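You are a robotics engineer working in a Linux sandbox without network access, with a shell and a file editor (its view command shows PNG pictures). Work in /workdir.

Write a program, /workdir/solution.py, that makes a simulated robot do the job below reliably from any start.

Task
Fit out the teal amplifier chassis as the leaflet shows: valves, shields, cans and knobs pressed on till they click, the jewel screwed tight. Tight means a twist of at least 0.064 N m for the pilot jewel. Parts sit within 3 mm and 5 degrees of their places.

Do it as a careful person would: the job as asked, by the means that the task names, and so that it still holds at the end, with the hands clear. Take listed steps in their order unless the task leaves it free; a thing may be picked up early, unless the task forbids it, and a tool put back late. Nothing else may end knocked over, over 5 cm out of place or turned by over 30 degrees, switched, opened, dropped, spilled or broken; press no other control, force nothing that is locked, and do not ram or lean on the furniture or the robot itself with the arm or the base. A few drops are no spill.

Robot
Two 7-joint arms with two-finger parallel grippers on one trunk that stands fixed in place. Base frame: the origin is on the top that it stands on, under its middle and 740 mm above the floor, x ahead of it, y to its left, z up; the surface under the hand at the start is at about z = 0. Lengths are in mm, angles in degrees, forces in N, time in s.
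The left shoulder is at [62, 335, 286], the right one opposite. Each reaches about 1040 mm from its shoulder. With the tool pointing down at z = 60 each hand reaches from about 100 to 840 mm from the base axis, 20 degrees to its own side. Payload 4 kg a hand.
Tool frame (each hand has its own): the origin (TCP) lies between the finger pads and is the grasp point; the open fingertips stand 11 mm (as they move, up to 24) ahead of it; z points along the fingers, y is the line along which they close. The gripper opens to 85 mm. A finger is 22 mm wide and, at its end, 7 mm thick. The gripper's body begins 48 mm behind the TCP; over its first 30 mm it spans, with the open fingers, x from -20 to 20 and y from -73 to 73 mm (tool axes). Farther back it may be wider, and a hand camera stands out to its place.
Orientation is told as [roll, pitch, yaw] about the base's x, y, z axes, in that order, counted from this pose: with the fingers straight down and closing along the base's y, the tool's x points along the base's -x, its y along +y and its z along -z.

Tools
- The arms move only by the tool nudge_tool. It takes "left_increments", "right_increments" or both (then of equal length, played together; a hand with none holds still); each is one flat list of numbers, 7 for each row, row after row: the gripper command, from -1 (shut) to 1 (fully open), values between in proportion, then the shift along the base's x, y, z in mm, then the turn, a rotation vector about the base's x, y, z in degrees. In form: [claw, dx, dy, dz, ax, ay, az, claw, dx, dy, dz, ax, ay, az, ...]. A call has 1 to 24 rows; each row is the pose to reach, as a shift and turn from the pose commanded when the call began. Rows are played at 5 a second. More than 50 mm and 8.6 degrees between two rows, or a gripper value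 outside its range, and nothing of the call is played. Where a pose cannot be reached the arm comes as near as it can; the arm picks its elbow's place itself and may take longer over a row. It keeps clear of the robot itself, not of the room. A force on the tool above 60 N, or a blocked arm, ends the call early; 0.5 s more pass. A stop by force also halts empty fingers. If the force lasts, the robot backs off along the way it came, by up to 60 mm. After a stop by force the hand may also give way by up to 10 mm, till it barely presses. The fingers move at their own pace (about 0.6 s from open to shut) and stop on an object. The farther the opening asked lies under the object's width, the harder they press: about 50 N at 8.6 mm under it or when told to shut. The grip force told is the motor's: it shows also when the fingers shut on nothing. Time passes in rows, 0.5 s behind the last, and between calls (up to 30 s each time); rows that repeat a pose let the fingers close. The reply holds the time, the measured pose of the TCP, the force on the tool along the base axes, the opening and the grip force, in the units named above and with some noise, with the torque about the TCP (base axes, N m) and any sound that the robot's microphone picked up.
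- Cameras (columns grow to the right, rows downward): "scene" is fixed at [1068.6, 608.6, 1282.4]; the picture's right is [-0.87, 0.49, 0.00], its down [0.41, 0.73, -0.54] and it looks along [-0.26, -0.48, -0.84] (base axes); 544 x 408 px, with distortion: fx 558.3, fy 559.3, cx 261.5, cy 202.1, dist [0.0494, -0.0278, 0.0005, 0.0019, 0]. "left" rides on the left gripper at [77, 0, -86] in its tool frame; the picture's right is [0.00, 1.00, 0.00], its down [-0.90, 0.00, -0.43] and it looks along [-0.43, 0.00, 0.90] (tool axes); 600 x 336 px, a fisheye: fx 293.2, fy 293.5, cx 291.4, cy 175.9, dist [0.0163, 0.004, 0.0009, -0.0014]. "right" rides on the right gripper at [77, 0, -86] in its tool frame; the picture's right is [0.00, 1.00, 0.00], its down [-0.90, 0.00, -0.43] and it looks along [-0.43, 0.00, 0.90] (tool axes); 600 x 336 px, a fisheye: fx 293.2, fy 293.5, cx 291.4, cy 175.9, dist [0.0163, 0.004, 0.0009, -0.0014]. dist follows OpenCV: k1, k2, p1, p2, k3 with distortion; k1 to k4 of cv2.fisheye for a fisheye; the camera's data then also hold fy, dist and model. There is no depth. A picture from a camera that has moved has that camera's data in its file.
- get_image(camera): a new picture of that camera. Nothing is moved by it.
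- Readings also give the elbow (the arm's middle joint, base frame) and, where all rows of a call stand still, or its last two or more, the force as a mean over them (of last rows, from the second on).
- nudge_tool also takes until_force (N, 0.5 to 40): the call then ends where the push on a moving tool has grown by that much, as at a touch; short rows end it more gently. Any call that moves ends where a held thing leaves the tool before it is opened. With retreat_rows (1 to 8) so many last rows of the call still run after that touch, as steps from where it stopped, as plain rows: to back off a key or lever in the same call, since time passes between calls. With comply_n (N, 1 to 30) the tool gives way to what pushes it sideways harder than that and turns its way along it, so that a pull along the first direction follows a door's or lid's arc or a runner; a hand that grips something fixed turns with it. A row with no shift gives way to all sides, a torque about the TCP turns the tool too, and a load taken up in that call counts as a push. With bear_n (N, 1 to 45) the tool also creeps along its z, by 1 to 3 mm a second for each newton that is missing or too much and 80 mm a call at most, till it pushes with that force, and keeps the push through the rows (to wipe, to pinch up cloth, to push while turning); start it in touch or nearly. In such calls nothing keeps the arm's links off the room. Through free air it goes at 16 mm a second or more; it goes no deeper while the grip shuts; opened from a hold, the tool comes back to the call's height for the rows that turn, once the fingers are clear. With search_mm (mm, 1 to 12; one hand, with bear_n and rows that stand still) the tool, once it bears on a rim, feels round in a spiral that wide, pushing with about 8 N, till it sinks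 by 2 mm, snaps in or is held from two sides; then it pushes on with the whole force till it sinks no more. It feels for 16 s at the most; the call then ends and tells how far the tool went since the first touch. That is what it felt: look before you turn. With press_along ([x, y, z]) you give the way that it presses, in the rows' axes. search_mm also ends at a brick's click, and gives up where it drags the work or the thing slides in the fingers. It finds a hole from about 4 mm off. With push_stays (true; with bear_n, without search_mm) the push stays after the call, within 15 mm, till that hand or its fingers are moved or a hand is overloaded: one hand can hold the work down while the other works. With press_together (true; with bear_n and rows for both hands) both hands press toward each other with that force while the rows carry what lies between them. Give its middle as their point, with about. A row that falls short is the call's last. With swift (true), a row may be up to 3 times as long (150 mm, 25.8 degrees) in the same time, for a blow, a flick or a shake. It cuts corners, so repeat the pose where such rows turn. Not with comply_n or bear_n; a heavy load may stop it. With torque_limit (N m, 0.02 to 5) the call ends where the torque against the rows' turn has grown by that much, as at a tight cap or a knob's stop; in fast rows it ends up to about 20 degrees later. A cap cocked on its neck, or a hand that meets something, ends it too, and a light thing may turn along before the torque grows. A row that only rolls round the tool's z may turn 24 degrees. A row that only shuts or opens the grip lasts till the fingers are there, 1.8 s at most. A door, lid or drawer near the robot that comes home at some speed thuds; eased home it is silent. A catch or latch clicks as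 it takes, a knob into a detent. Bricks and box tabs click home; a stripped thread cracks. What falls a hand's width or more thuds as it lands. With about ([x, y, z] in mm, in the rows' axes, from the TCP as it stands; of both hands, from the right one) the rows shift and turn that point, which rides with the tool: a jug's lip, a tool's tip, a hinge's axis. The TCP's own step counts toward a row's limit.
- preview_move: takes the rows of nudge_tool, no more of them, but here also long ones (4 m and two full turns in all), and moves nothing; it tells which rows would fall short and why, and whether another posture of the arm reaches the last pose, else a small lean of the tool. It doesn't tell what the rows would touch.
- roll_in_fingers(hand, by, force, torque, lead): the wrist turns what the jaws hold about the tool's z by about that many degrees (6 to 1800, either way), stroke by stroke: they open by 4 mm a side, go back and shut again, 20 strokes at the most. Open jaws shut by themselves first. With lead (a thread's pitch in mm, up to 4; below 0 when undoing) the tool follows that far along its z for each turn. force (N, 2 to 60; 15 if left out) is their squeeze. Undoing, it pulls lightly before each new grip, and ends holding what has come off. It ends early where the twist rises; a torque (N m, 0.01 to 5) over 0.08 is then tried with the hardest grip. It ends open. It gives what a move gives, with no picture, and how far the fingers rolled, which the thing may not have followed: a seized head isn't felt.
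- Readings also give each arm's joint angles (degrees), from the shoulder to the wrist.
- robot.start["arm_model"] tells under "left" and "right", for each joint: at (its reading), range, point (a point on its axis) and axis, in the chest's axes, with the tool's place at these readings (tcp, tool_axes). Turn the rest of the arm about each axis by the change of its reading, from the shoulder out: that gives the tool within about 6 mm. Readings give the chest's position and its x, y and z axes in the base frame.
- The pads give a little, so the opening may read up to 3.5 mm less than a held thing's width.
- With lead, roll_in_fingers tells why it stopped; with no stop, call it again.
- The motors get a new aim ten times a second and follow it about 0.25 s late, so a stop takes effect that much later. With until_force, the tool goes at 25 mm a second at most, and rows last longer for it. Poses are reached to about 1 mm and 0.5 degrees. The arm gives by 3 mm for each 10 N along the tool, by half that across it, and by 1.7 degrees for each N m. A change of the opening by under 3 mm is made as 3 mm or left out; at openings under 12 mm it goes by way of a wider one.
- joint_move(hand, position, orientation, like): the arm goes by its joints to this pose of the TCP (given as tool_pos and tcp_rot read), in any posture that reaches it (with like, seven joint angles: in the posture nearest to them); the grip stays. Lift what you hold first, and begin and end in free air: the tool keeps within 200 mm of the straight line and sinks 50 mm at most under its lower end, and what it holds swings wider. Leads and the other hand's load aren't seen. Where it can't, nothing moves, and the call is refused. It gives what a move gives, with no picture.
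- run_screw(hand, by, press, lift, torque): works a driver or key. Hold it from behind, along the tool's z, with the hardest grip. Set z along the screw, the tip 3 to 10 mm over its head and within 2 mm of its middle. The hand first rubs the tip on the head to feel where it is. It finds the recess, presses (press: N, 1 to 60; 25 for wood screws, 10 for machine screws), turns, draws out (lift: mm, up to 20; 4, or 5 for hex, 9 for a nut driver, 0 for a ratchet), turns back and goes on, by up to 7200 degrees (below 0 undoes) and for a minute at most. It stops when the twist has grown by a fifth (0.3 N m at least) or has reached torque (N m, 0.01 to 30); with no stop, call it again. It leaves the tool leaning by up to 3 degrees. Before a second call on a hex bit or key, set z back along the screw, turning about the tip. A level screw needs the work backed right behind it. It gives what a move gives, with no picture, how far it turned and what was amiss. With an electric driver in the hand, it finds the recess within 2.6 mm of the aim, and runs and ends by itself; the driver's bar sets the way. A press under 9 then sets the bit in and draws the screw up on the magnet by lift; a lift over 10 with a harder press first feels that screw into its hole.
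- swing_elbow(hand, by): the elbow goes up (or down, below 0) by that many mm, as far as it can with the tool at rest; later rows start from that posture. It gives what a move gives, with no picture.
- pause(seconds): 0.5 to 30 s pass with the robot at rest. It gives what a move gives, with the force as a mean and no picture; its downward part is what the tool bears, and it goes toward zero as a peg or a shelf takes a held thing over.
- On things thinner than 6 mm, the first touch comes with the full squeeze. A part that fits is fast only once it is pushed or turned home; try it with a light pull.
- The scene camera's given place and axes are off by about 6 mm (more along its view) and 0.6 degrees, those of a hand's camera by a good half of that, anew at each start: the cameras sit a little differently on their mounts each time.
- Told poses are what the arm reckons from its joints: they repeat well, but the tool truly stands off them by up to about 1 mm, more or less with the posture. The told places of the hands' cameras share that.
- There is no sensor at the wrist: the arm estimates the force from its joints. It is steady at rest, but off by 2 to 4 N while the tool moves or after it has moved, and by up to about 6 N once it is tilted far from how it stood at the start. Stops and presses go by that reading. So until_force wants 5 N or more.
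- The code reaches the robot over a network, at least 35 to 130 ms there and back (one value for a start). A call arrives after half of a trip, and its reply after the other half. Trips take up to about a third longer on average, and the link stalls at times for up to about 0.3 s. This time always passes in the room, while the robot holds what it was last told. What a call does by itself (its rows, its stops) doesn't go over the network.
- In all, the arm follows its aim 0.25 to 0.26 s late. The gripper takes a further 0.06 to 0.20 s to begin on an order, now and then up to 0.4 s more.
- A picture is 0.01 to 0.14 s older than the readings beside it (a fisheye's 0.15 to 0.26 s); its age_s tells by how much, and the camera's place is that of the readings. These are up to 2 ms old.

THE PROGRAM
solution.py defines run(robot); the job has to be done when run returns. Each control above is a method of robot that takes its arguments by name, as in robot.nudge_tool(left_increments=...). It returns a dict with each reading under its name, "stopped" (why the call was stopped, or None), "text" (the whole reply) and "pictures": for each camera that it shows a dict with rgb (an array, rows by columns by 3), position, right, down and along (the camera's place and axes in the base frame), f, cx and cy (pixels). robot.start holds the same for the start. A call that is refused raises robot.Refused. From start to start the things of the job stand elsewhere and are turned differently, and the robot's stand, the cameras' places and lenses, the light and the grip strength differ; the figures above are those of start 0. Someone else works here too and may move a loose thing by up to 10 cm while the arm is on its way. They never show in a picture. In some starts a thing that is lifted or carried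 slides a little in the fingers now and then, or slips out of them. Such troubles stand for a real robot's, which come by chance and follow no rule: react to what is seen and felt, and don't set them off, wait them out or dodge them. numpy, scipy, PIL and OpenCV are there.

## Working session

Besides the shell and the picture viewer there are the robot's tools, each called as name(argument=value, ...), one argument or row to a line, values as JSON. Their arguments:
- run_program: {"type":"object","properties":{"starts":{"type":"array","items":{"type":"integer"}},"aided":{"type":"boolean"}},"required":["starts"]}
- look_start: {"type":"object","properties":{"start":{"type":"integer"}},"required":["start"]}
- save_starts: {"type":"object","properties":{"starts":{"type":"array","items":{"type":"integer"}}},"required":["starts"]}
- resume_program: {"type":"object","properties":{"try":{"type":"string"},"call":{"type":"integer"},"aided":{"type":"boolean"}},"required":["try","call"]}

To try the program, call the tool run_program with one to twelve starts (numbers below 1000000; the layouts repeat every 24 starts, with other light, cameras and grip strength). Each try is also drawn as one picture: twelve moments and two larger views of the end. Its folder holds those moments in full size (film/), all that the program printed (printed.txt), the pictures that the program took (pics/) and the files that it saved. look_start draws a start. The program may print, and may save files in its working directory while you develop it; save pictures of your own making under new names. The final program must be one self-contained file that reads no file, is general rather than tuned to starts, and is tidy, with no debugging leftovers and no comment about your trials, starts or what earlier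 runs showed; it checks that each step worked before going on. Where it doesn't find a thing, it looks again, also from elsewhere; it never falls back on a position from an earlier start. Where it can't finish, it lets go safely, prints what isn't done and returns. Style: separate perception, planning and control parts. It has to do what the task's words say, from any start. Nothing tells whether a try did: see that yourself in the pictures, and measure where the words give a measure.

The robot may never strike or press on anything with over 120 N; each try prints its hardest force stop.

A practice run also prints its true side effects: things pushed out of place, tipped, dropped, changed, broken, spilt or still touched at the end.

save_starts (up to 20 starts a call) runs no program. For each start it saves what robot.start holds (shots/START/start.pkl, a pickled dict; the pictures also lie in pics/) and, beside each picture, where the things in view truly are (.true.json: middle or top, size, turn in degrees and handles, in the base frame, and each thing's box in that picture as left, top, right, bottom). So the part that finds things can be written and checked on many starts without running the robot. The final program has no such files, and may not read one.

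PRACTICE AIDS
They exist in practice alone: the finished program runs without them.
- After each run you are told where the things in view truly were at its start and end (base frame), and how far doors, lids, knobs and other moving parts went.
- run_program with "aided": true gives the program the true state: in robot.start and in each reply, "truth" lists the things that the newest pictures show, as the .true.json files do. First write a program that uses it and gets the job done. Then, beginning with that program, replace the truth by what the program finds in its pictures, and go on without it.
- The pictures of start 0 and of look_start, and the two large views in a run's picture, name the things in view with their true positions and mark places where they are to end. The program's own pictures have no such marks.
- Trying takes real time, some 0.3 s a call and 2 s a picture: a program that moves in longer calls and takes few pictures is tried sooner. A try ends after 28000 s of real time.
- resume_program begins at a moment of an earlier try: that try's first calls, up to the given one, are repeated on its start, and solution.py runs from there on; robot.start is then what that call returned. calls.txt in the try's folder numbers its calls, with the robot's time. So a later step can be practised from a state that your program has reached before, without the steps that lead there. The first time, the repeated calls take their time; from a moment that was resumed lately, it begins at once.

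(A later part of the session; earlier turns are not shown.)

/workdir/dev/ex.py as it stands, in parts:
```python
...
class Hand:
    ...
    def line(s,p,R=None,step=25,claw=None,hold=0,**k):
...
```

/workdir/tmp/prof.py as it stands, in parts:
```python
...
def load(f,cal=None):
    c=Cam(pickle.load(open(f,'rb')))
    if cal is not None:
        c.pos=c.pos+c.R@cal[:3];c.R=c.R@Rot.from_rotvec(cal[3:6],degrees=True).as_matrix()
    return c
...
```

View /workdir/tmp/a.png

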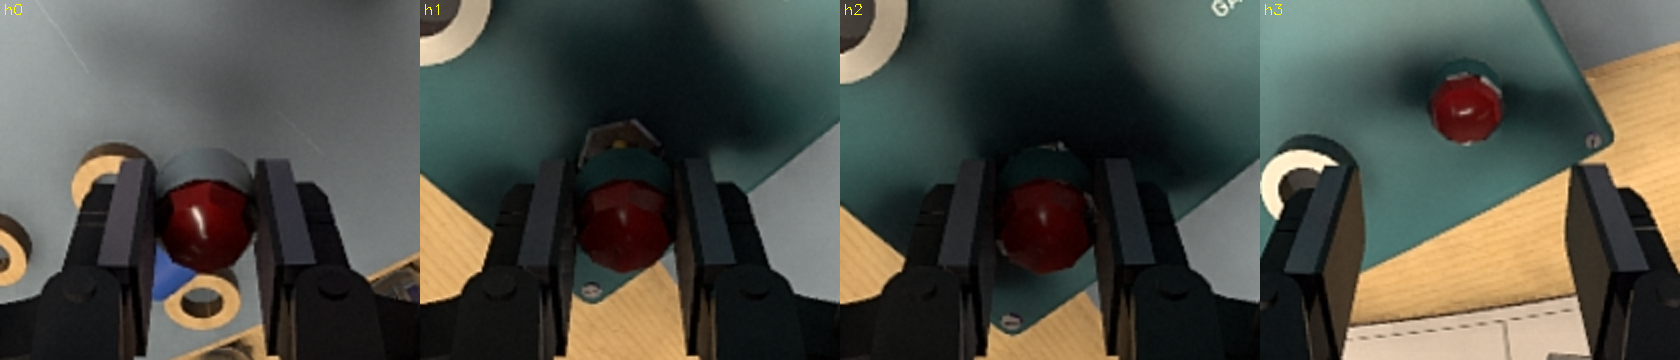

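```bash
mkdir -p /workdir/src && cd /workdir && cat > src/a_models.py <<'E'
"""Fit out the valve amplifier chassis as its leaflet shows.

The file has five parts: models of the things, perception, planning, control and the job itself.
The table of the segmentation network's weights closes it. Lengths are in mm, angles in degrees,
forces in N. Poses are 4 x 4 matrices in the base frame.
"""
import base64
import lzma
from dataclasses import dataclass, field

import cv2
import numpy as np
from scipy.optimize import least_squares
from scipy.spatial.transform import Rotation

# ======================================================================================
# Models
# ======================================================================================

UP = np.array([0.0, 0.0, 1.0])
TOOL_DOWN = np.diag([-1.0, 1.0, -1.0])


def unit(v):
    v = np.asarray(v, float)
    return v / np.maximum(np.linalg.norm(v, axis=-1, keepdims=True), 1e-9)


def dot(a, b):
    return np.sum(a * b, axis=-1)


def angle_between(a, b):
    return np.degrees(np.arccos(np.clip(dot(unit(a), unit(b)), -1, 1)))


def wrap(angle):
    return (angle + 180) % 360 - 180


def turn(axis, angle):
    """Rotation matrices about an axis; the angle may be an array."""
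    vectors = np.asarray(angle, float)[..., None] * unit(axis)
    return Rotation.from_rotvec(vectors.reshape(-1, 3), degrees=True).as_matrix().reshape(vectors.shape + (3,))


def turn_vector(rotation):
    return Rotation.from_matrix(rotation).as_rotvec(degrees=True)


def pose_of(position, rotation):
    position, rotation = np.asarray(position, float), np.asarray(rotation, float)
    pose = np.zeros(np.broadcast_shapes(position.shape[:-1], rotation.shape[:-2]) + (4, 4))
    pose[..., :3, :3], pose[..., :3, 3], pose[..., 3, 3] = rotation, position, 1
    return pose


def shifted(pose, offset):
    return pose_of(pose[..., :3, 3] + offset, pose[..., :3, :3])


def apply(pose, points):
    return np.asarray(points, float) @ np.swapaxes(pose[..., :3, :3], -1, -2) + pose[..., None, :3, 3]


def frame_along(axis):
    """A rotation whose z is the axis and whose y is level."""
    level = np.cross(UP, axis)
    y = unit(level) if np.linalg.norm(level) > 1e-6 else np.array([0.0, 1.0, 0.0])
    return np.stack([np.cross(y, axis), y, axis], axis=-1)


@dataclass(frozen=True)
class Kind:
    """A solid of revolution: convex pieces, each a list of (height over the foot, radius)."""
    name: str
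    pieces: tuple
    plug: float = 0.0
    hold: tuple = (0.0, 0.0)
    width: float = 0.0

    @property
    def length(self):
        return self.pieces[-1][-1][0]

    @property
    def radius(self):
        return max(r for piece in self.pieces for _, r in piece)


RECTIFIER = Kind("rectifier valve", (((0, 9), (11, 9)), ((11, 16.3), (31, 16.3)),
                                     ((31, 15.6), (67, 15.6), (73, 12.5), (77.5, 7), (79, 2))), 11, (11, 68), 32)
POWER_VALVE = Kind("power valve", (((0, 9), (11, 9)), ((11, 18.5), (31, 18.5)),
                                   ((31, 18), (78, 18), (85, 14.5), (91, 8), (93, 2))), 11, (11, 80), 37)
SMALL_VALVE = Kind("small valve", (((0, 5.5), (7, 5.5)), ((7, 9.8), (45, 9.8), (50, 7.5), (53, 3), (55, 0.8))),
                   7, (7, 46), 20)
SHIELD = Kind("valve shield", (((0, 13.4), (62, 13.4)),), 0, (0, 62), 27)
CAN = Kind("capacitor can", (((0, 9), (11, 9)), ((11, 15.7), (59, 15.7))), 11, (11, 59), 31.5)
KNOB = Kind("control knob", (((0, 13.3), (3, 13.3)), ((3, 11.6), (20, 10.8))), 0, (3, 20), 24)
JEWEL = Kind("pilot jewel", (((0, 11), (13, 11)), ((13, 9.6), (17, 9.2), (20.5, 5.5), (22, 1))), 0, (0, 15), 23)
BIG_SOCKET = Kind("big socket", (((0, 16.6), (12, 16.6)),))
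SMALL_SOCKET = Kind("small socket", (((0, 11.3), (8, 11.3)),))
SHAFT = Kind("shaft", (((0, 6.5), (2.5, 6.5)), ((2.5, 3), (15, 3))))
STUD = Kind("stud", (((0, 10.3), (2.5, 10.3)), ((2.5, 4.5), (11, 4.5))))
RING = Kind("holder ring", (((0, 17), (12, 17)),))
PART_KINDS = (RECTIFIER, POWER_VALVE, SMALL_VALVE, SHIELD, CAN, KNOB, JEWEL)
KINDS = PART_KINDS + (BIG_SOCKET, SMALL_SOCKET, SHAFT, STUD, RING)


@dataclass(eq=False)
class Body:
    """A thing of some kind in its place; the axis runs from its foot to its top."""
    kind: Kind
    centre: np.ndarray
    axis: np.ndarray = field(default_factory=UP.copy)

    def at(self, height):
        return self.centre + (np.asarray(height, float)[..., None] - self.kind.length / 2) * self.axis

    @property
    def tilt(self):
        return float(angle_between(self.axis, UP))

    def moved(self, pose):
        return Body(self.kind, apply(pose, [self.centre])[0], pose[:3, :3] @ self.axis)


def standing(kind, foot):
    return Body(kind, np.asarray(foot, float) + UP * kind.length / 2)


BOARD_TOP = 12.0
DECK_TOP = 57.0
# Boxes of the chassis in its own frame, as (middle, half size): the deck and two transformers.
CHASSIS_BOXES = (((0, 0, 34.5), (185, 100, 22.5)), ((-138, 70, 84.5), (34, 23, 27.5)), ((150, 70, 82), (27, 22, 25)))


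@dataclass(frozen=True)
class Place:
    """A place on the deck: the part that goes there, the mount that takes it, and the seated foot's height."""
    kind: Kind
    mount: Kind
    xy: tuple
    seat: float


SMALL_XY = ((0, 2), (62, 2), (124, 2))
LEAFLET_STEPS = (
    (Place(RECTIFIER, BIG_SOCKET, (-56, 66), 58),) + tuple(Place(POWER_VALVE, BIG_SOCKET, (x, 66), 58) for x in (12, 80)),
    tuple(Place(SMALL_VALVE, SMALL_SOCKET, xy, 58) for xy in SMALL_XY),
    tuple(Place(SHIELD, SMALL_SOCKET, xy, 57) for xy in SMALL_XY),
    tuple(Place(CAN, BIG_SOCKET, (x, -4), 58) for x in (-140, -72)),
    (Place(JEWEL, STUD, (-140, -66), 59.5),) + tuple(Place(KNOB, SHAFT, (x, -62), 60) for x in (-50, 12, 74, 136)),
)
MOUNTS = {place.xy: place.mount for step in LEAFLET_STEPS for place in step}

FULL_OPENING = 85.0
PAD_LENGTH = 37.5
PAD_HALF_WIDTH = 11.0
CAMERA_IN_TOOL = pose_of([77, 0, -86], np.array([[0, 1, 0], [-0.9029, 0, -0.4298], [-0.4298, 0, 0.9029]]).T)


def tip_ahead(opening):
    """How far the fingertips stand ahead of the TCP; the fingers swing on 57 mm links."""
    return 24.3 - 57 + np.sqrt(57 ** 2 - (opening / 2 - 5.4) ** 2)
E
cat > src/c_kinematics.py <<'E'


# ======================================================================================
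# Planning
# ======================================================================================

SHOULDERS = {"left": np.array([61.0, 333.0, 286.0]), "right": np.array([61.0, -333.0, 286.0])}
UPPER_ARM, FOREARM, WRIST_TO_TCP = 421.0, 314.3, 309.5
LONGEST_REACH = 728.0


class Posture:
    """The elbow-up posture of an arm for one tool pose or many."""

    def __init__(self, side, poses):
        z = poses[..., :3, 2]
        self.wrist = poses[..., :3, 3] - WRIST_TO_TCP * z
        span = self.wrist - SHOULDERS[side]
        self.reach = np.linalg.norm(span, axis=-1)
        along = np.minimum((UPPER_ARM ** 2 - FOREARM ** 2 + self.reach ** 2) / (2 * self.reach), UPPER_ARM)
        level = unit(np.cross(UP, span))
        self.elbow = (SHOULDERS[side] + along[..., None] * unit(span)
                      + np.sqrt(UPPER_ARM ** 2 - along ** 2)[..., None] * np.cross(unit(span), level))
        forearm = unit(self.wrist - self.elbow)
        hinge = unit(np.cross(forearm, z))
        back = -poses[..., :3, 1]
        self.bend = angle_between(forearm, z)
        self.swing = np.degrees(np.arctan2(dot(np.cross(level, hinge), forearm), dot(level, hinge)))
        self.twist = np.degrees(np.arctan2(dot(np.cross(hinge, back), z), dot(hinge, back)))

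    @property
    def ease(self):
        """Distance from the nearest limit, in degrees or thirds of a centimetre; below 0 is out of reach."""
        return np.min([(LONGEST_REACH - self.reach) / 3, (self.reach - 300) / 3, 113 - self.bend, self.bend - 18,
                       125 - abs(self.swing), 168 - abs(self.twist)], axis=0)


def hand_spheres(opening):
    """Spheres (x, y, z, radius) in the tool frame that fill the fingers, and those that fill the rest."""
    tip, half = tip_ahead(opening), opening / 2
    finger = [(x, half + y, tip - 0.5, 0.5) for x in (-10.5, 0, 10.5) for y in (0.5, 6.5)]
    finger += [(x, half + 3.5, tip - back, 3.5) for x in (-7.5, 0, 7.5) for back in (4, 11, 18, 26, 34)]
    finger += [(x, half + 9.5, tip - back, 3.5) for x in (-6, 6) for back in (11, 20, 30)]
    finger += [(x, half + y, tip - 45, 7) for x in (-10, 10) for y in (7,)] + [(x, half + 19, tip - 48, 7) for x in (-6, 6)]
    knuckle, rocker = np.array([half + 19, tip - 48]), np.array([50 + opening / 7.5, -66 - opening / 4])
    finger += [(0, *(knuckle + share * (rocker - knuckle)), 8) for share in (0.25, 0.5, 0.75, 1)]
    finger += [(x, (half + 7) * (1 - share) + 13 * share, (tip - 45) * (1 - share) - 80 * share, 7)
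               for x in (-12, 12) for share in (0.25, 0.5)]
    fingers = np.array(finger + [(x, -y, z, r) for x, y, z, r in finger])
    rest = [(0, y, -69, 21) for y in (-20, 0, 20)] + [(0, y, -92, 21) for y in (-26, 26)]
    rest += [(0, 0, -z, 40) for z in (128, 160, 195)] + [(0, 0, -z, 47) for z in (235, 275, 310)]
    rest += [(x, y, -z, 13) for x in (-46,) for y in (-9, 9) for z in (95, 116)] + [(52, 0, -118, 13)]
    rest += [(x, y, -z, 14) for y in (-6, 6) for x, z in ((73, 102), (84, 96), (80, 114), (91, 108))]
    rest += [(66, y, -157, 19) for y in (-30, 0, 30)]
    return fingers, np.array(rest, float)


class Obstacles:
    """Boxes and cylinders above the table, with the distance of spheres from them."""

    def __init__(self, boxes=(), bodies=()):
        self.solids = [(pose, np.asarray(half, float)) for pose, half in boxes]
        for body in bodies:
            for piece in body.kind.pieces:
                low, high = piece[0][0], piece[-1][0]
                self.solids.append((pose_of(body.at((low + high) / 2), frame_along(body.axis)),
                                    np.array([max(r for _, r in piece), (high - low) / 2])))

    def gap(self, poses, spheres, enough=15.0):
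        """The least distance from any solid of the spheres that ride with each pose, up to `enough`."""
        points = apply(poses, spheres[:, :3]).reshape(-1, 3).astype(np.float32)
        radii = np.resize(spheres[:, 3], len(points)).astype(np.float32)
        gaps = np.full(len(points), enough, np.float32)
        columns = np.ascontiguousarray(points.T)
        for pose, half in self.solids:
            bound = abs(pose[:3, :3]) @ (half if len(half) == 3 else half[[0, 0, 1]]) + enough
            near = np.flatnonzero(abs(columns[0] - np.float32(pose[0, 3])) - radii < bound[0])
            for k in (1, 2):
                near = near[abs(columns[k, near] - pose[k, 3]) - radii[near] < bound[k]]
            local = abs((points[near] - pose[:3, 3]) @ pose[:3, :3])
            if len(half) == 2:
                local = np.stack([np.hypot(local[:, 0], local[:, 1]), local[:, 2]], axis=1)
            out = local - half
            distance = np.linalg.norm(np.maximum(out, 0), axis=1) + np.minimum(out.max(axis=1), 0)
            gaps[near] = np.minimum(gaps[near], distance - radii[near])
        return gaps.reshape(poses.shape[:-2] + (len(spheres),)).min(axis=-1)


def split_turn(rotation):
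    """A tool's orientation as a lean from straight down (a rotation vector) after a turn about the vertical."""
    z = rotation[:, 2]
    lean = unit(np.cross(-UP, z)) * angle_between(-UP, z)
    level = Rotation.from_rotvec(-lean, degrees=True).as_matrix() @ rotation @ TOOL_DOWN
    return lean, np.degrees(np.arctan2(level[1, 0], level[0, 0]))


def glide(start, goal, extra_turns=0, step=40.0, step_angle=7.5):
    """Poses from start (left out) to goal, in a straight line, with so many whole extra turns about the vertical."""
    (lean_a, yaw_a), (lean_b, yaw_b) = split_turn(start[:3, :3]), split_turn(goal[:3, :3])
    yaw = wrap(yaw_b - yaw_a) + 360 * extra_turns
    shift = goal[:3, 3] - start[:3, 3]
    count = int(np.ceil(max(np.linalg.norm(shift) / step, (abs(yaw) + np.linalg.norm(lean_b - lean_a)) / step_angle, 1)))
    share = np.arange(1, count + 1) / count
    leans = Rotation.from_rotvec(lean_a + share[:, None] * (lean_b - lean_a), degrees=True).as_matrix()
    return pose_of(start[:3, 3] + share[:, None] * shift, leans @ turn(UP, yaw_a + share * yaw) @ TOOL_DOWN)


def glide_within_twist(side, start, goal, twist, **steps):
    """The glide to goal that ends with the last joint, now at `twist`, inside its range."""
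    path = glide(start, goal, step_angle=4)
    twists = Posture(side, np.concatenate([start[None], path])).twist
    end = twist + wrap(twists[0] - twist) + wrap(np.diff(twists)).sum()
    return glide(start, goal, int(np.round(end / 360)), **steps)


def camera_aimed(target, direction, distance, yaw):
    """The tool pose whose camera sees the target from a direction, at the middle of the picture's free part."""
    rotation = turn(UP, yaw) @ TOOL_DOWN
    sight = rotation @ CAMERA_IN_TOOL[:3, :3] @ unit([0, -0.12, 1])
    lean = unit(np.cross(sight, -direction)) * angle_between(sight, -direction)[..., None]
    rotation = Rotation.from_rotvec(lean, degrees=True).as_matrix() @ rotation
    return pose_of(target + np.asarray(distance)[..., None] * direction - rotation @ CAMERA_IN_TOOL[:3, 3], rotation)
E
cat > src/e_control.py <<'E'


# ======================================================================================
# Control
# ======================================================================================

class Arm:
    """One arm with its gripper. It keeps the commanded pose, from which the robot counts every row."""

    def __init__(self, robot, side):
        self.robot, self.side = robot, side
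        self.reply = robot.start
        self.aim = self.pose
        self.opening = FULL_OPENING

    def reading(self, name):
        return self.reply[f"{self.side}_{name}"]

    @property
    def pose(self):
        rotation = Rotation.from_euler("xyz", self.reading("tcp_rot"), degrees=True).as_matrix() @ TOOL_DOWN
        return pose_of(self.reading("tool_pos"), rotation)

    @property
    def twist(self):
        """The last joint's angle, counted about the tool's z."""
        model = self.robot.start["arm_model"][self.side]
        sense = np.sign(np.dot(model["axis"][6], model["tool_axes"][2]))
        return sense * self.reading("joint angles")[6]

    def heard(self, sound):
        return any(line.startswith("heard") and sound in line for line in self.reply["text"].splitlines())

    def play(self, poses, **options):
        """Play poses as rows. False if the robot stopped before their end."""
        for first in range(0, len(poses), 24):
            chunk = np.asarray(poses[first:first + 24])
            rows = np.column_stack([np.full(len(chunk), 2 * self.opening / FULL_OPENING - 1),
                                    chunk[:, :3, 3] - self.aim[:3, 3],
                                    turn_vector(chunk[:, :3, :3] @ self.aim[:3, :3].T)])
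            self.reply = self.robot.nudge_tool(**{f"{self.side}_increments": rows.ravel().tolist()}, **options)
            if self.reply["stopped"] or "bear_n" in options:
                self.aim = self.pose
                return not self.reply["stopped"]
            self.aim = chunk[-1]
        return True

    def miss(self, goal):
        """How far the tool is from a pose: (mm, degrees)."""
        pose = self.pose
        return (np.linalg.norm(pose[:3, 3] - goal[:3, 3]), np.linalg.norm(turn_vector(pose[:3, :3] @ goal[:3, :3].T)))

    def set_opening(self, opening):
        self.opening = float(np.clip(opening, 0, FULL_OPENING))
        self.play([self.aim] * 2)
E
cat > build.py <<'E'
"""build.py [extra files...]: concatenates src/*.py (and dev extras) into solution.py; -o other target"""
import sys,glob
args=sys.argv[1:];out='/workdir/solution.py'
if '-o' in args: i=args.index('-o');out=args[i+1];del args[i:i+2]
open(out,'w').write(''.join(open(f).read() for f in sorted(glob.glob('/workdir/src/*.py')))+''.join('\n'+open(f).read() for f in args))
E
cat > dev/collect.py <<'E'
import pickle,time
def run(robot):
    rng=np.random.default_rng(int(abs(robot.start['pictures']['left']['rgb'][::7,::7].astype(int).sum())))
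    arms={s:Arm(robot,s) for s in SHOULDERS}
    truth=robot.start['truth'];ch=truth[0]
    cpose=pose_of([ch['centre'][0],ch['centre'][1],0],turn(UP,ch['yaw']))
    boxes=[(cpose@pose_of(m,np.eye(3)),h) for m,h in CHASSIS_BOXES]+[(pose_of([600,0,0],np.eye(3)),(600,800,12))]
    boxes+=[(pose_of(t['centre'],np.eye(3)),(50,50,50 if t['tilt']<20 and t['size'][2]>30 else 25)) for t in truth[1:]]
    rear=min(560,max(440,np.mean([t['centre'][0] for t in truth[1:]])-130))
    boxes+=[(pose_of([rear-230,0,0],np.eye(3)),(170,320,310)),(pose_of([rear-200,-400,0],np.eye(3)),(170,150,160))]
    obs=Obstacles(boxes);sp=np.vstack(hand_spheres(85.))
    def travel(a,goal):
        for z in (0,190,240,300,380):
            s=shifted(a.aim,UP*max(0,z-a.aim[2,3]));g=shifted(goal,UP*max(0,z-goal[2,3]))
            path=np.concatenate([glide(a.aim,s),glide_within_twist(a.side,s,g,a.twist),glide(g,goal)])
            if obs.gap(path,sp).min()>10 and Posture(a.side,path).reach.max()<733: break
        else: return False
        ok=a.play(list(path)+[goal])
        m=a.miss(goal);P=Posture(a.side,goal)
        el=np.array(a.reading('elbow'));u=unit(P.wrist-SHOULDERS[a.side])
        sw=angle_between(np.cross(u,el-SHOULDERS[a.side]),np.cross(u,P.elbow-SHOULDERS[a.side]))
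        log.append((a.side,ok,np.round(m,1),int(sw),int(P.reach),[int(v) for v in (P.swing,P.bend,P.twist)],[int(v) for v in a.reading('joint angles')],a.reply['time'],a.reply['stopped']))
        if m[0]>3 or m[1]>2: a.aim=a.pose
        return True
    log=[];shots=[]
    park={s:pose_of([400,np.sign(SHOULDERS[s][1])*420,330],turn(UP,np.sign(SHOULDERS[s][1])*70)@TOOL_DOWN) for s in arms}
    arms['right'].play(glide_within_twist('right',arms['right'].aim,park['right'],arms['right'].twist))
    for side,a in arms.items():
        sg=np.sign(SHOULDERS[side][1])
        a.play(glide(a.aim,pose_of([max(a.aim[0,3],rear+40),a.aim[1,3],max(a.aim[2,3],330)],a.aim[:3,:3])))
        mine=[np.array(t['centre']) for t in truth[1:] if t['centre'][1]*sg>0]
        targets=[apply(cpose,[[x,0,60]])[0] for x in (-110,-70,0,0,70,110)]+[mine[i%len(mine)] for i in rng.permutation(16)[:14]]
        views=[]
        for k,t in enumerate(targets):
            n=200;az=rng.uniform(0,2*np.pi,n);ti=np.radians(rng.uniform(0,48,n))
            d=np.stack([np.sin(ti)*np.cos(az),np.sin(ti)*np.sin(az),np.cos(ti)],-1)
            T=camera_aimed(t+rng.normal(0,15,(n,3))*[1,1,0],d,rng.uniform(170,215,n)+rng.choice([0,0,30,70,120]),rng.uniform(-180,180,n))
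            good=np.flatnonzero((Posture(side,T).ease>3)&(obs.gap(T,sp)>14)&(angle_between(T[:,:3,2],-UP)<50))
            if len(good): views.append(T[good[0]])
        while views:
            cost=[np.linalg.norm(v[:3,3]-a.aim[:3,3])/40+abs(Posture(side,v).twist-a.twist)/7.5 for v in views]
            v=views.pop(int(np.argmin(cost)));a.opening=float(rng.choice([85,85,85,60,45,35]))
            if not travel(a,v): continue
            r=robot.get_image(camera=side)
            shots.append(dict(r['pictures'][side],side=side,tool=a.pose,width=a.reading('width'),truth=r['truth'],time=a.reply['time']))
        a.opening=85.
        if side=='left':
            a.play(glide(a.aim,shifted(a.aim,UP*max(0,200-a.aim[2,3]))));travel(a,pose_of([rear+30,420,300],park[side][:3,:3]))
    pickle.dump(shots,open('shots.pkl','wb'));open('log.txt','w').write('\n'.join(map(str,log)))
    print(len(shots))
E
python3 build.py dev/collect.py && python3 - <<'E'
import sys;sys.path.insert(0,'/workdir')
from solution import *
import pickle
d=pickle.load(open('/workdir/shots/0/start.pkl','rb'))
class R: start=d
for s in SHOULDERS:
    a=Arm(R,s);P=Posture(s,a.pose);print(a.twist,P.twist,P.bend,P.swing,P.elbow,a.reading('joint angles'))
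    g=pose_of([500,SHOULDERS[s][1],200],turn(UP,-70)@TOOL_DOWN)
    print(Posture(s,glide_within_twist(s,a.pose,g,a.twist)).twist.round()[::3])
E
```

```text
138.9 142.74891957692915 87.93329321981187 -0.06057337541639897 [112.64323812 293.72486477 701.97047937] [17.1, 10.1, -24.1, 82.7, 4.1, 88.1, 138.9]
[136. 117.  98.  79.  60.  40.  21.   2. -18. -37. -57. -77. -97.]
-142.3 -161.8070849520151 84.5512853613169 -0.0313585267219959 [ 105.16897743 -318.48655225  704.42497687] [-37.6, 19.1, -75.4, 87.4, 18.5, 87.7, 142.3]
[-157. -142. -126. -110.]
```

run_program(
  starts=[0,1],
  aided=true,
)

```text
start 0: the program ran to its end; ended at 147 s after 87 calls; force stops 0; side effects: none; picture: runs/010_start0/film.png
truly, at the start (base frame, mm): valve amplifier chassis middle [580.0, 24.0, 62.0], turned 13.0 degrees; small valve middle [463.0, 369.0, 10.0], turned 87.0 degrees; small valve middle [671.0, 194.0, 22.0], turned 172.0 degrees; small valve middle [679.0, 272.0, 22.0], turned 97.0 degrees; valve shield middle [618.0, 274.0, 25.0], turned 146.0 degrees; valve shield middle [624.0, 328.0, 25.0], turned -59.0 degrees; valve shield middle [450.0, -268.0, 25.0], turned 153.0 degrees; power valve middle [510.0, -462.0, 18.0], turned 136.0 degrees; power valve middle [539.0, 382.0, 18.0], turned 92.0 degrees; rectifier valve middle [614.0, -441.0, 16.0], turned -83.0 degrees; capacitor can middle [567.0, -335.0, 28.0], turned -75.0 degrees; capacitor can middle [689.0, -451.0, 16.0], turned -179.0 degrees; control knob middle [749.0, -433.0, 16.0], turned -127.0 degrees; control knob middle [727.0, -292.0, 22.0], turned -12.0 degrees; control knob middle [497.0, 266.0, 22.0], turned 31.0 degrees; control knob middle [691.0, 371.0, 12.0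], turned -179.0 degrees
truly, at the end (base frame, mm): valve amplifier chassis middle [580.0, 24.0, 62.0], turned 13.0 degrees; small valve middle [463.0, 369.0, 10.0], turned 87.0 degrees; small valve middle [671.0, 194.0, 22.0], turned 172.0 degrees; small valve middle [679.0, 272.0, 22.0], turned 97.0 degrees; valve shield middle [618.0, 274.0, 25.0], turned 146.0 degrees; valve shield middle [624.0, 328.0, 25.0], turned -59.0 degrees; valve shield middle [450.0, -268.0, 25.0], turned 153.0 degrees; power valve middle [510.0, -462.0, 18.0], turned 136.0 degrees; power valve middle [539.0, 382.0, 18.0], turned 92.0 degrees; rectifier valve middle [614.0, -441.0, 16.0], turned -83.0 degrees; capacitor can middle [567.0, -335.0, 28.0], turned -75.0 degrees; capacitor can middle [689.0, -451.0, 16.0], turned -179.0 degrees; control knob middle [749.0, -433.0, 16.0], turned -127.0 degrees; control knob middle [727.0, -292.0, 22.0], turned -12.0 degrees; control knob middle [497.0, 266.0, 22.0], turned 31.0 degrees; control knob middle [691.0, 371.0, 12.0], turned -179.0 degrees
40

start 1: the program ran to its end; ended at 167 s after 86 calls; force stops 0; side effects: none; picture: runs/010_start1/film.png
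truly, at the start (base frame, mm): valve amplifier chassis middle [565.0, -102.0, 62.0], turned 180.0 degrees; small valve middle [643.0, 370.0, 10.0], turned 91.0 degrees; small valve middle [439.0, 296.0, 22.0], turned -41.0 degrees; small valve middle [537.0, 167.0, 22.0], turned -59.0 degrees; valve shield middle [504.0, 382.0, 13.0], turned -142.0 degrees; valve shield middle [515.0, 214.0, 25.0], turned 169.0 degrees; valve shield middle [393.0, -273.0, 13.0], turned -155.0 degrees; power valve middle [391.0, -352.0, 18.0], turned 163.0 degrees; power valve middle [686.0, 152.0, 30.0], turned -37.0 degrees; rectifier valve middle [700.0, -343.0, 28.0], turned 157.0 degrees; capacitor can middle [761.0, -279.0, 24.0], turned -29.0 degrees; capacitor can middle [411.0, -436.0, 19.0], turned -77.0 degrees; control knob middle [492.0, -238.0, 22.0], turned 156.0 degrees; control knob middle [611.0, -341.0, 22.0], turned 109.0 degrees; control knob middle [491.0, 170.0, 22.0], turned 178.0 degrees; control knob middle [544.0, 362.0, 10.0], turned 80.0 degrees
truly, at the end (base frame, mm): valve amplifier chassis middle [565.0, -102.0, 62.0], turned 180.0 degrees; small valve middle [643.0, 370.0, 10.0], turned 91.0 degrees; small valve middle [439.0, 296.0, 22.0], turned -41.0 degrees; small valve middle [537.0, 167.0, 22.0], turned -59.0 degrees; valve shield middle [504.0, 382.0, 13.0], turned -142.0 degrees; valve shield middle [515.0, 214.0, 25.0], turned 169.0 degrees; valve shield middle [393.0, -273.0, 13.0], turned -155.0 degrees; power valve middle [391.0, -352.0, 18.0], turned 163.0 degrees; power valve middle [686.0, 152.0, 30.0], turned -37.0 degrees; rectifier valve middle [700.0, -343.0, 28.0], turned 157.0 degrees; capacitor can middle [761.0, -279.0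, 24.0], turned -29.0 degrees; capacitor can middle [411.0, -436.0, 19.0], turned -77.0 degrees; control knob middle [492.0, -238.0, 22.0], turned 156.0 degrees; control knob middle [611.0, -341.0, 22.0], turned 109.0 degrees; control knob middle [491.0, 170.0, 22.0], turned 178.0 degrees; control knob middle [544.0, 362.0, 10.0], turned 80.0 degrees
39
```

```bash
cd /workdir; cat $(ls -d runs/* | tail -1)/log.txt | sed 's/array//' | cut -c1-150
```

```text
('left', True, ([0.5, 0.4]), 25, 658, [-21, 81, 140], [19, 52, -30, 53, 2, 78, 127], 6.7, None)
('left', True, ([0.5, 0.2]), 18, 538, [-43, 59, 107], [0, 38, -26, 86, -24, 51, 95], 11.0, None)
('left', True, ([0.6, 0.3]), 7, 530, [-24, 45, 69], [20, 30, -12, 88, -15, 43, 63], 13.8, None)
('left', True, ([0.6, 0.2]), 0, 467, [-38, 54, 42], [-9, 34, 0, 102, -38, 54, 42], 17.5, None)
('left', True, ([0.8, 0.1]), 5, 590, [-19, 54, 6], [9, 46, 9, 74, -28, 56, 12], 19.9, None)
('left', True, ([0.8, 0.1]), 13, 545, [-14, 64, -40], [18, 37, 23, 85, -28, 68, -28], 23.4, None)
('left', True, ([0.6, 0.1]), 11, 475, [9, 59, -43], [36, 24, 28, 101, -2, 59, -30], 26.0, None)
('left', True, ([0.6, 0.1]), 11, 386, [-48, 39, -14], [-15, 31, 23, 118, -59, 49, -4], 30.1, None)
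('left', True, ([0.4, 0.2]), 34, 459, [37, 53, -73], [52, 47, 50, 105, -5, 44, -33], 34.7, None)
('left', True, ([0.2, 0.2]), 39, 574, [18, 74, -81], [38, 58, 49, 79, -18, 74, -51], 38.0, None)
('left', True, ([0.5, 0.1]), 33, 607, [21, 78, -64], [57, 57, 41, 70, -10, 76, -41], 41.8, None)
('left', True, ([0.4, 0.1]), 24, 441, [-30, 55, -82], [27, 27, 53, 108, -48, 71, -62], 47.6, None)
('left', True, ([0.7, 0.1]), 27, 528, [2, 71, -97], [52, 29, 54, 90, -20, 75, -74], 51.3, None)
('left', True, ([0.5, 0.3]), 41, 603, [27, 89, -108], [67, 58, 50, 72, -6, 83, -80], 54.9, None)
('left', True, ([0.8, 0.2]), 30, 609, [28, 45, -95], [65, 51, 39, 70, -16, 43, -66], 58.6, None)
('left', True, ([0.8, 0.2]), 24, 639, [-22, 65, -106], [15, 55, 31, 60, -48, 75, -92], 63.6, None)
('left', True, ([1. , 0.1]), 19, 416, [-10, 45, -148], [36, 18, 61, 114, -32, 52, -124], 67.0, None)
('left', True, ([0.7, 0.1]), 12, 713, [-12, 102, 132], [-16, 63, -10, 27, -3, 102, 129], 77.7, None)
('left', True, ([0.9, 0.2]), 14, 710, [12, 85, 145], [45, 64, -12, 31, 24, 85, 142], 82.3, None)
('left', True, ([0.3, 0.1]), 1, 528, [0, 74, 122], [-8, 15, 5, 89, -1, 75, 124], 88.3, None)
('right', True, ([0.2, 0.2]), 24, 545, [9, 83, -97], [-35, 40, -35, 84, 7, 83, 80], 92.8, None)
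('right', True, ([0.4, 0.3]), 20, 559, [15, 40, -80], [-17, 41, -28, 81, 13, 39, 58], 96.2, None)
('right', True, ([0.6, 0.2]), 30, 678, [10, 87, -105], [-16, 51, -35, 44, 16, 88, 93], 99.1, None)
('right', True, ([0.5, 0.2]), 35, 673, [17, 104, -101], [-15, 64, -37, 46, 8, 104, 86], 101.5, None)
('right', True, ([0.8, 0.1]), 28, 609, [12, 60, -93], [-4, 50, -35, 67, 18, 61, 74], 104.5, None)
('right', True, ([0.3, 0.2]), 41, 696, [17, 99, -123], [0, 69, -42, 36, 17, 99, 110], 107.8, None)
('right', True, ([0.6, 0.2]), 27, 540, [-7, 62, -122], [-5, 44, -38, 85, 32, 69, 102], 110.8, None)
('right', True, ([0.3, 0.3]), 33, 497, [65, 37, -104], [-45, 55, -41, 94, -4, 21, 57], 117.5, None)
('right', True, ([0.2, 0.2]), 10, 506, [40, 54, 7], [-32, 44, -13, 93, -29, 50, -16], 122.3, None)
('right', True, ([0.3, 0.2]), 6, 495, [4, 67, 2], [-15, 30, -11, 96, 0, 66, -8], 126.2, None)
('right', True, ([1. , 0.1]), 4, 546, [1, 79, 38], [3, 31, -6, 84, 1, 79, -41], 128.6, None)
('right', True, ([0.2, 0.2]), 6, 616, [1, 96, 77], [-2, 51, 9, 66, -6, 96, -72], 132.3, None)
('right', True, ([0.4, 0.2]), 13, 562, [-6, 77, 111], [5, 47, 19, 81, -5, 77, -100], 135.3, None)
('right', True, ([0.7, 0.1]), 7, 657, [3, 91, 113], [25, 42, 12, 54, -10, 91, -108], 138.8, None)
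('right', True, ([0.5, 0.3]), 8, 686, [22, 76, 139], [11, 59, 12, 41, -33, 79, -135], 142.4, None)
('right', True, ([0.4, 0.3]), 14, 536, [-32, 24, 141], [24, 44, 22, 88, -7, 21, -108], 146.1, None)
('right', True, ([0.5, 0.2]), 20, 621, [-7, 87, 161], [56, 44, 29, 66, -10, 87, -147], 149.9, None)
('right', True, ([0.4, 0.2]), 41, 587, [16, 68, -152], [-7, 55, -51, 73, 24, 69, 123], 160.5, None)
('right', True, ([0.9, 0.3]), 29, 604, [0, 73, -130], [-18, 48, -37, 68, 27, 78, 112], 163.3, None)
('right', True, ([0.4, 0.2]), 41, 656, [9, 104, -155], [-17, 72, -42, 52, 19, 106, 134], 166.5, None)
```

```bash
cd /workdir && ls -la . src dev tmp runs | head -120
```

```text
.:
total 64
drwxr-xr-x  9 agent agent  4096 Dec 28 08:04 .
drwxr-xr-x 22 root  root   4096 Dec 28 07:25 ..
-rw-r--r--  1 agent agent   369 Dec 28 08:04 build.py
drwxr-xr-x  3 agent agent  4096 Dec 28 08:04 dev
drwxr-xr-x  2 agent agent  4096 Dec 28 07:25 pics
drwxr-xr-x 11 agent agent  4096 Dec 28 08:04 runs
drwxr-xr-x 26 agent agent  4096 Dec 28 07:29 shots
-rw-r--r--  1 agent agent 19058 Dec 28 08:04 solution.py
drwxr-xr-x  2 agent agent  4096 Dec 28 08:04 src
drwxr-xr-x  3 agent agent  4096 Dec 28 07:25 start0
drwxr-xr-x  2 agent agent  4096 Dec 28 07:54 tmp

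dev:
total 24
drwxr-xr-x 3 agent agent 4096 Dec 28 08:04 .
drwxr-xr-x 9 agent agent 4096 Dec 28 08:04 ..
drwxr-xr-x 2 agent agent 4096 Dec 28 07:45 __pycache__
-rw-r--r-- 1 agent agent 1476 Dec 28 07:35 cam.py
-rw-r--r-- 1 agent agent 3561 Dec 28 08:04 collect.py
-rw-r--r-- 1 agent agent 3043 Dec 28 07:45 ex.py

runs:
total 44
drwxr-xr-x 11 agent agent 4096 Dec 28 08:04 .
drwxr-xr-x  9 agent agent 4096 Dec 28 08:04 ..
drwxr-xr-x  4 agent agent 4096 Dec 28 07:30 003_start0
drwxr-xr-x  4 agent agent 4096 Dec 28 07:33 004_start0
drwxr-xr-x  4 agent agent 4096 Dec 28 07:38 005_start0
drwxr-xr-x  4 agent agent 4096 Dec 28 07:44 006_start6
drwxr-xr-x  4 agent agent 4096 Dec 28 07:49 007_start6
drwxr-xr-x  4 agent agent 4096 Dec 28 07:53 008_start6
drwxr-xr-x  4 agent agent 4096 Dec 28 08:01 009_start0
drwxr-xr-x  4 agent agent 4096 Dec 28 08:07 010_start0
drwxr-xr-x  4 agent agent 4096 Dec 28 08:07 010_start1

src:
total 28
drwxr-xr-x 2 agent agent 4096 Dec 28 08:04 .
drwxr-xr-x 9 agent agent 4096 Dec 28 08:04 ..
-rw-r--r-- 1 agent agent 6067 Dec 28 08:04 a_models.py
-rw-r--r-- 1 agent agent 7083 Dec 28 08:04 c_kinematics.py
-rw-r--r-- 1 agent agent 2346 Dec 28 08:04 e_control.py

tmp:
total 1260
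drwxr-xr-x 2 agent agent   4096 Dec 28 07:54 .
drwxr-xr-x 9 agent agent   4096 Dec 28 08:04 ..
-rw-r--r-- 1 agent agent 659246 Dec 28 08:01 a.png
-rw-r--r-- 1 agent agent 586943 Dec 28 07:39 b.png
-rw-r--r-- 1 agent agent    196 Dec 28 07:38 cal0r.pkl
-rw-r--r-- 1 agent agent   1012 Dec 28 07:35 geo1.py
-rw-r--r-- 1 agent agent   2713 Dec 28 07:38 geo2.py
-rw-r--r-- 1 agent agent    661 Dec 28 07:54 geo3.py
-rw-r--r-- 1 agent agent    642 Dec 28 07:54 geo4.py
-rw-r--r-- 1 agent agent   2316 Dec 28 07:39 prof.py
-rw-r--r-- 1 agent agent    848 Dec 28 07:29 up.py
-rw-r--r-- 1 agent agent    951 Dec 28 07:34 vp.py
```

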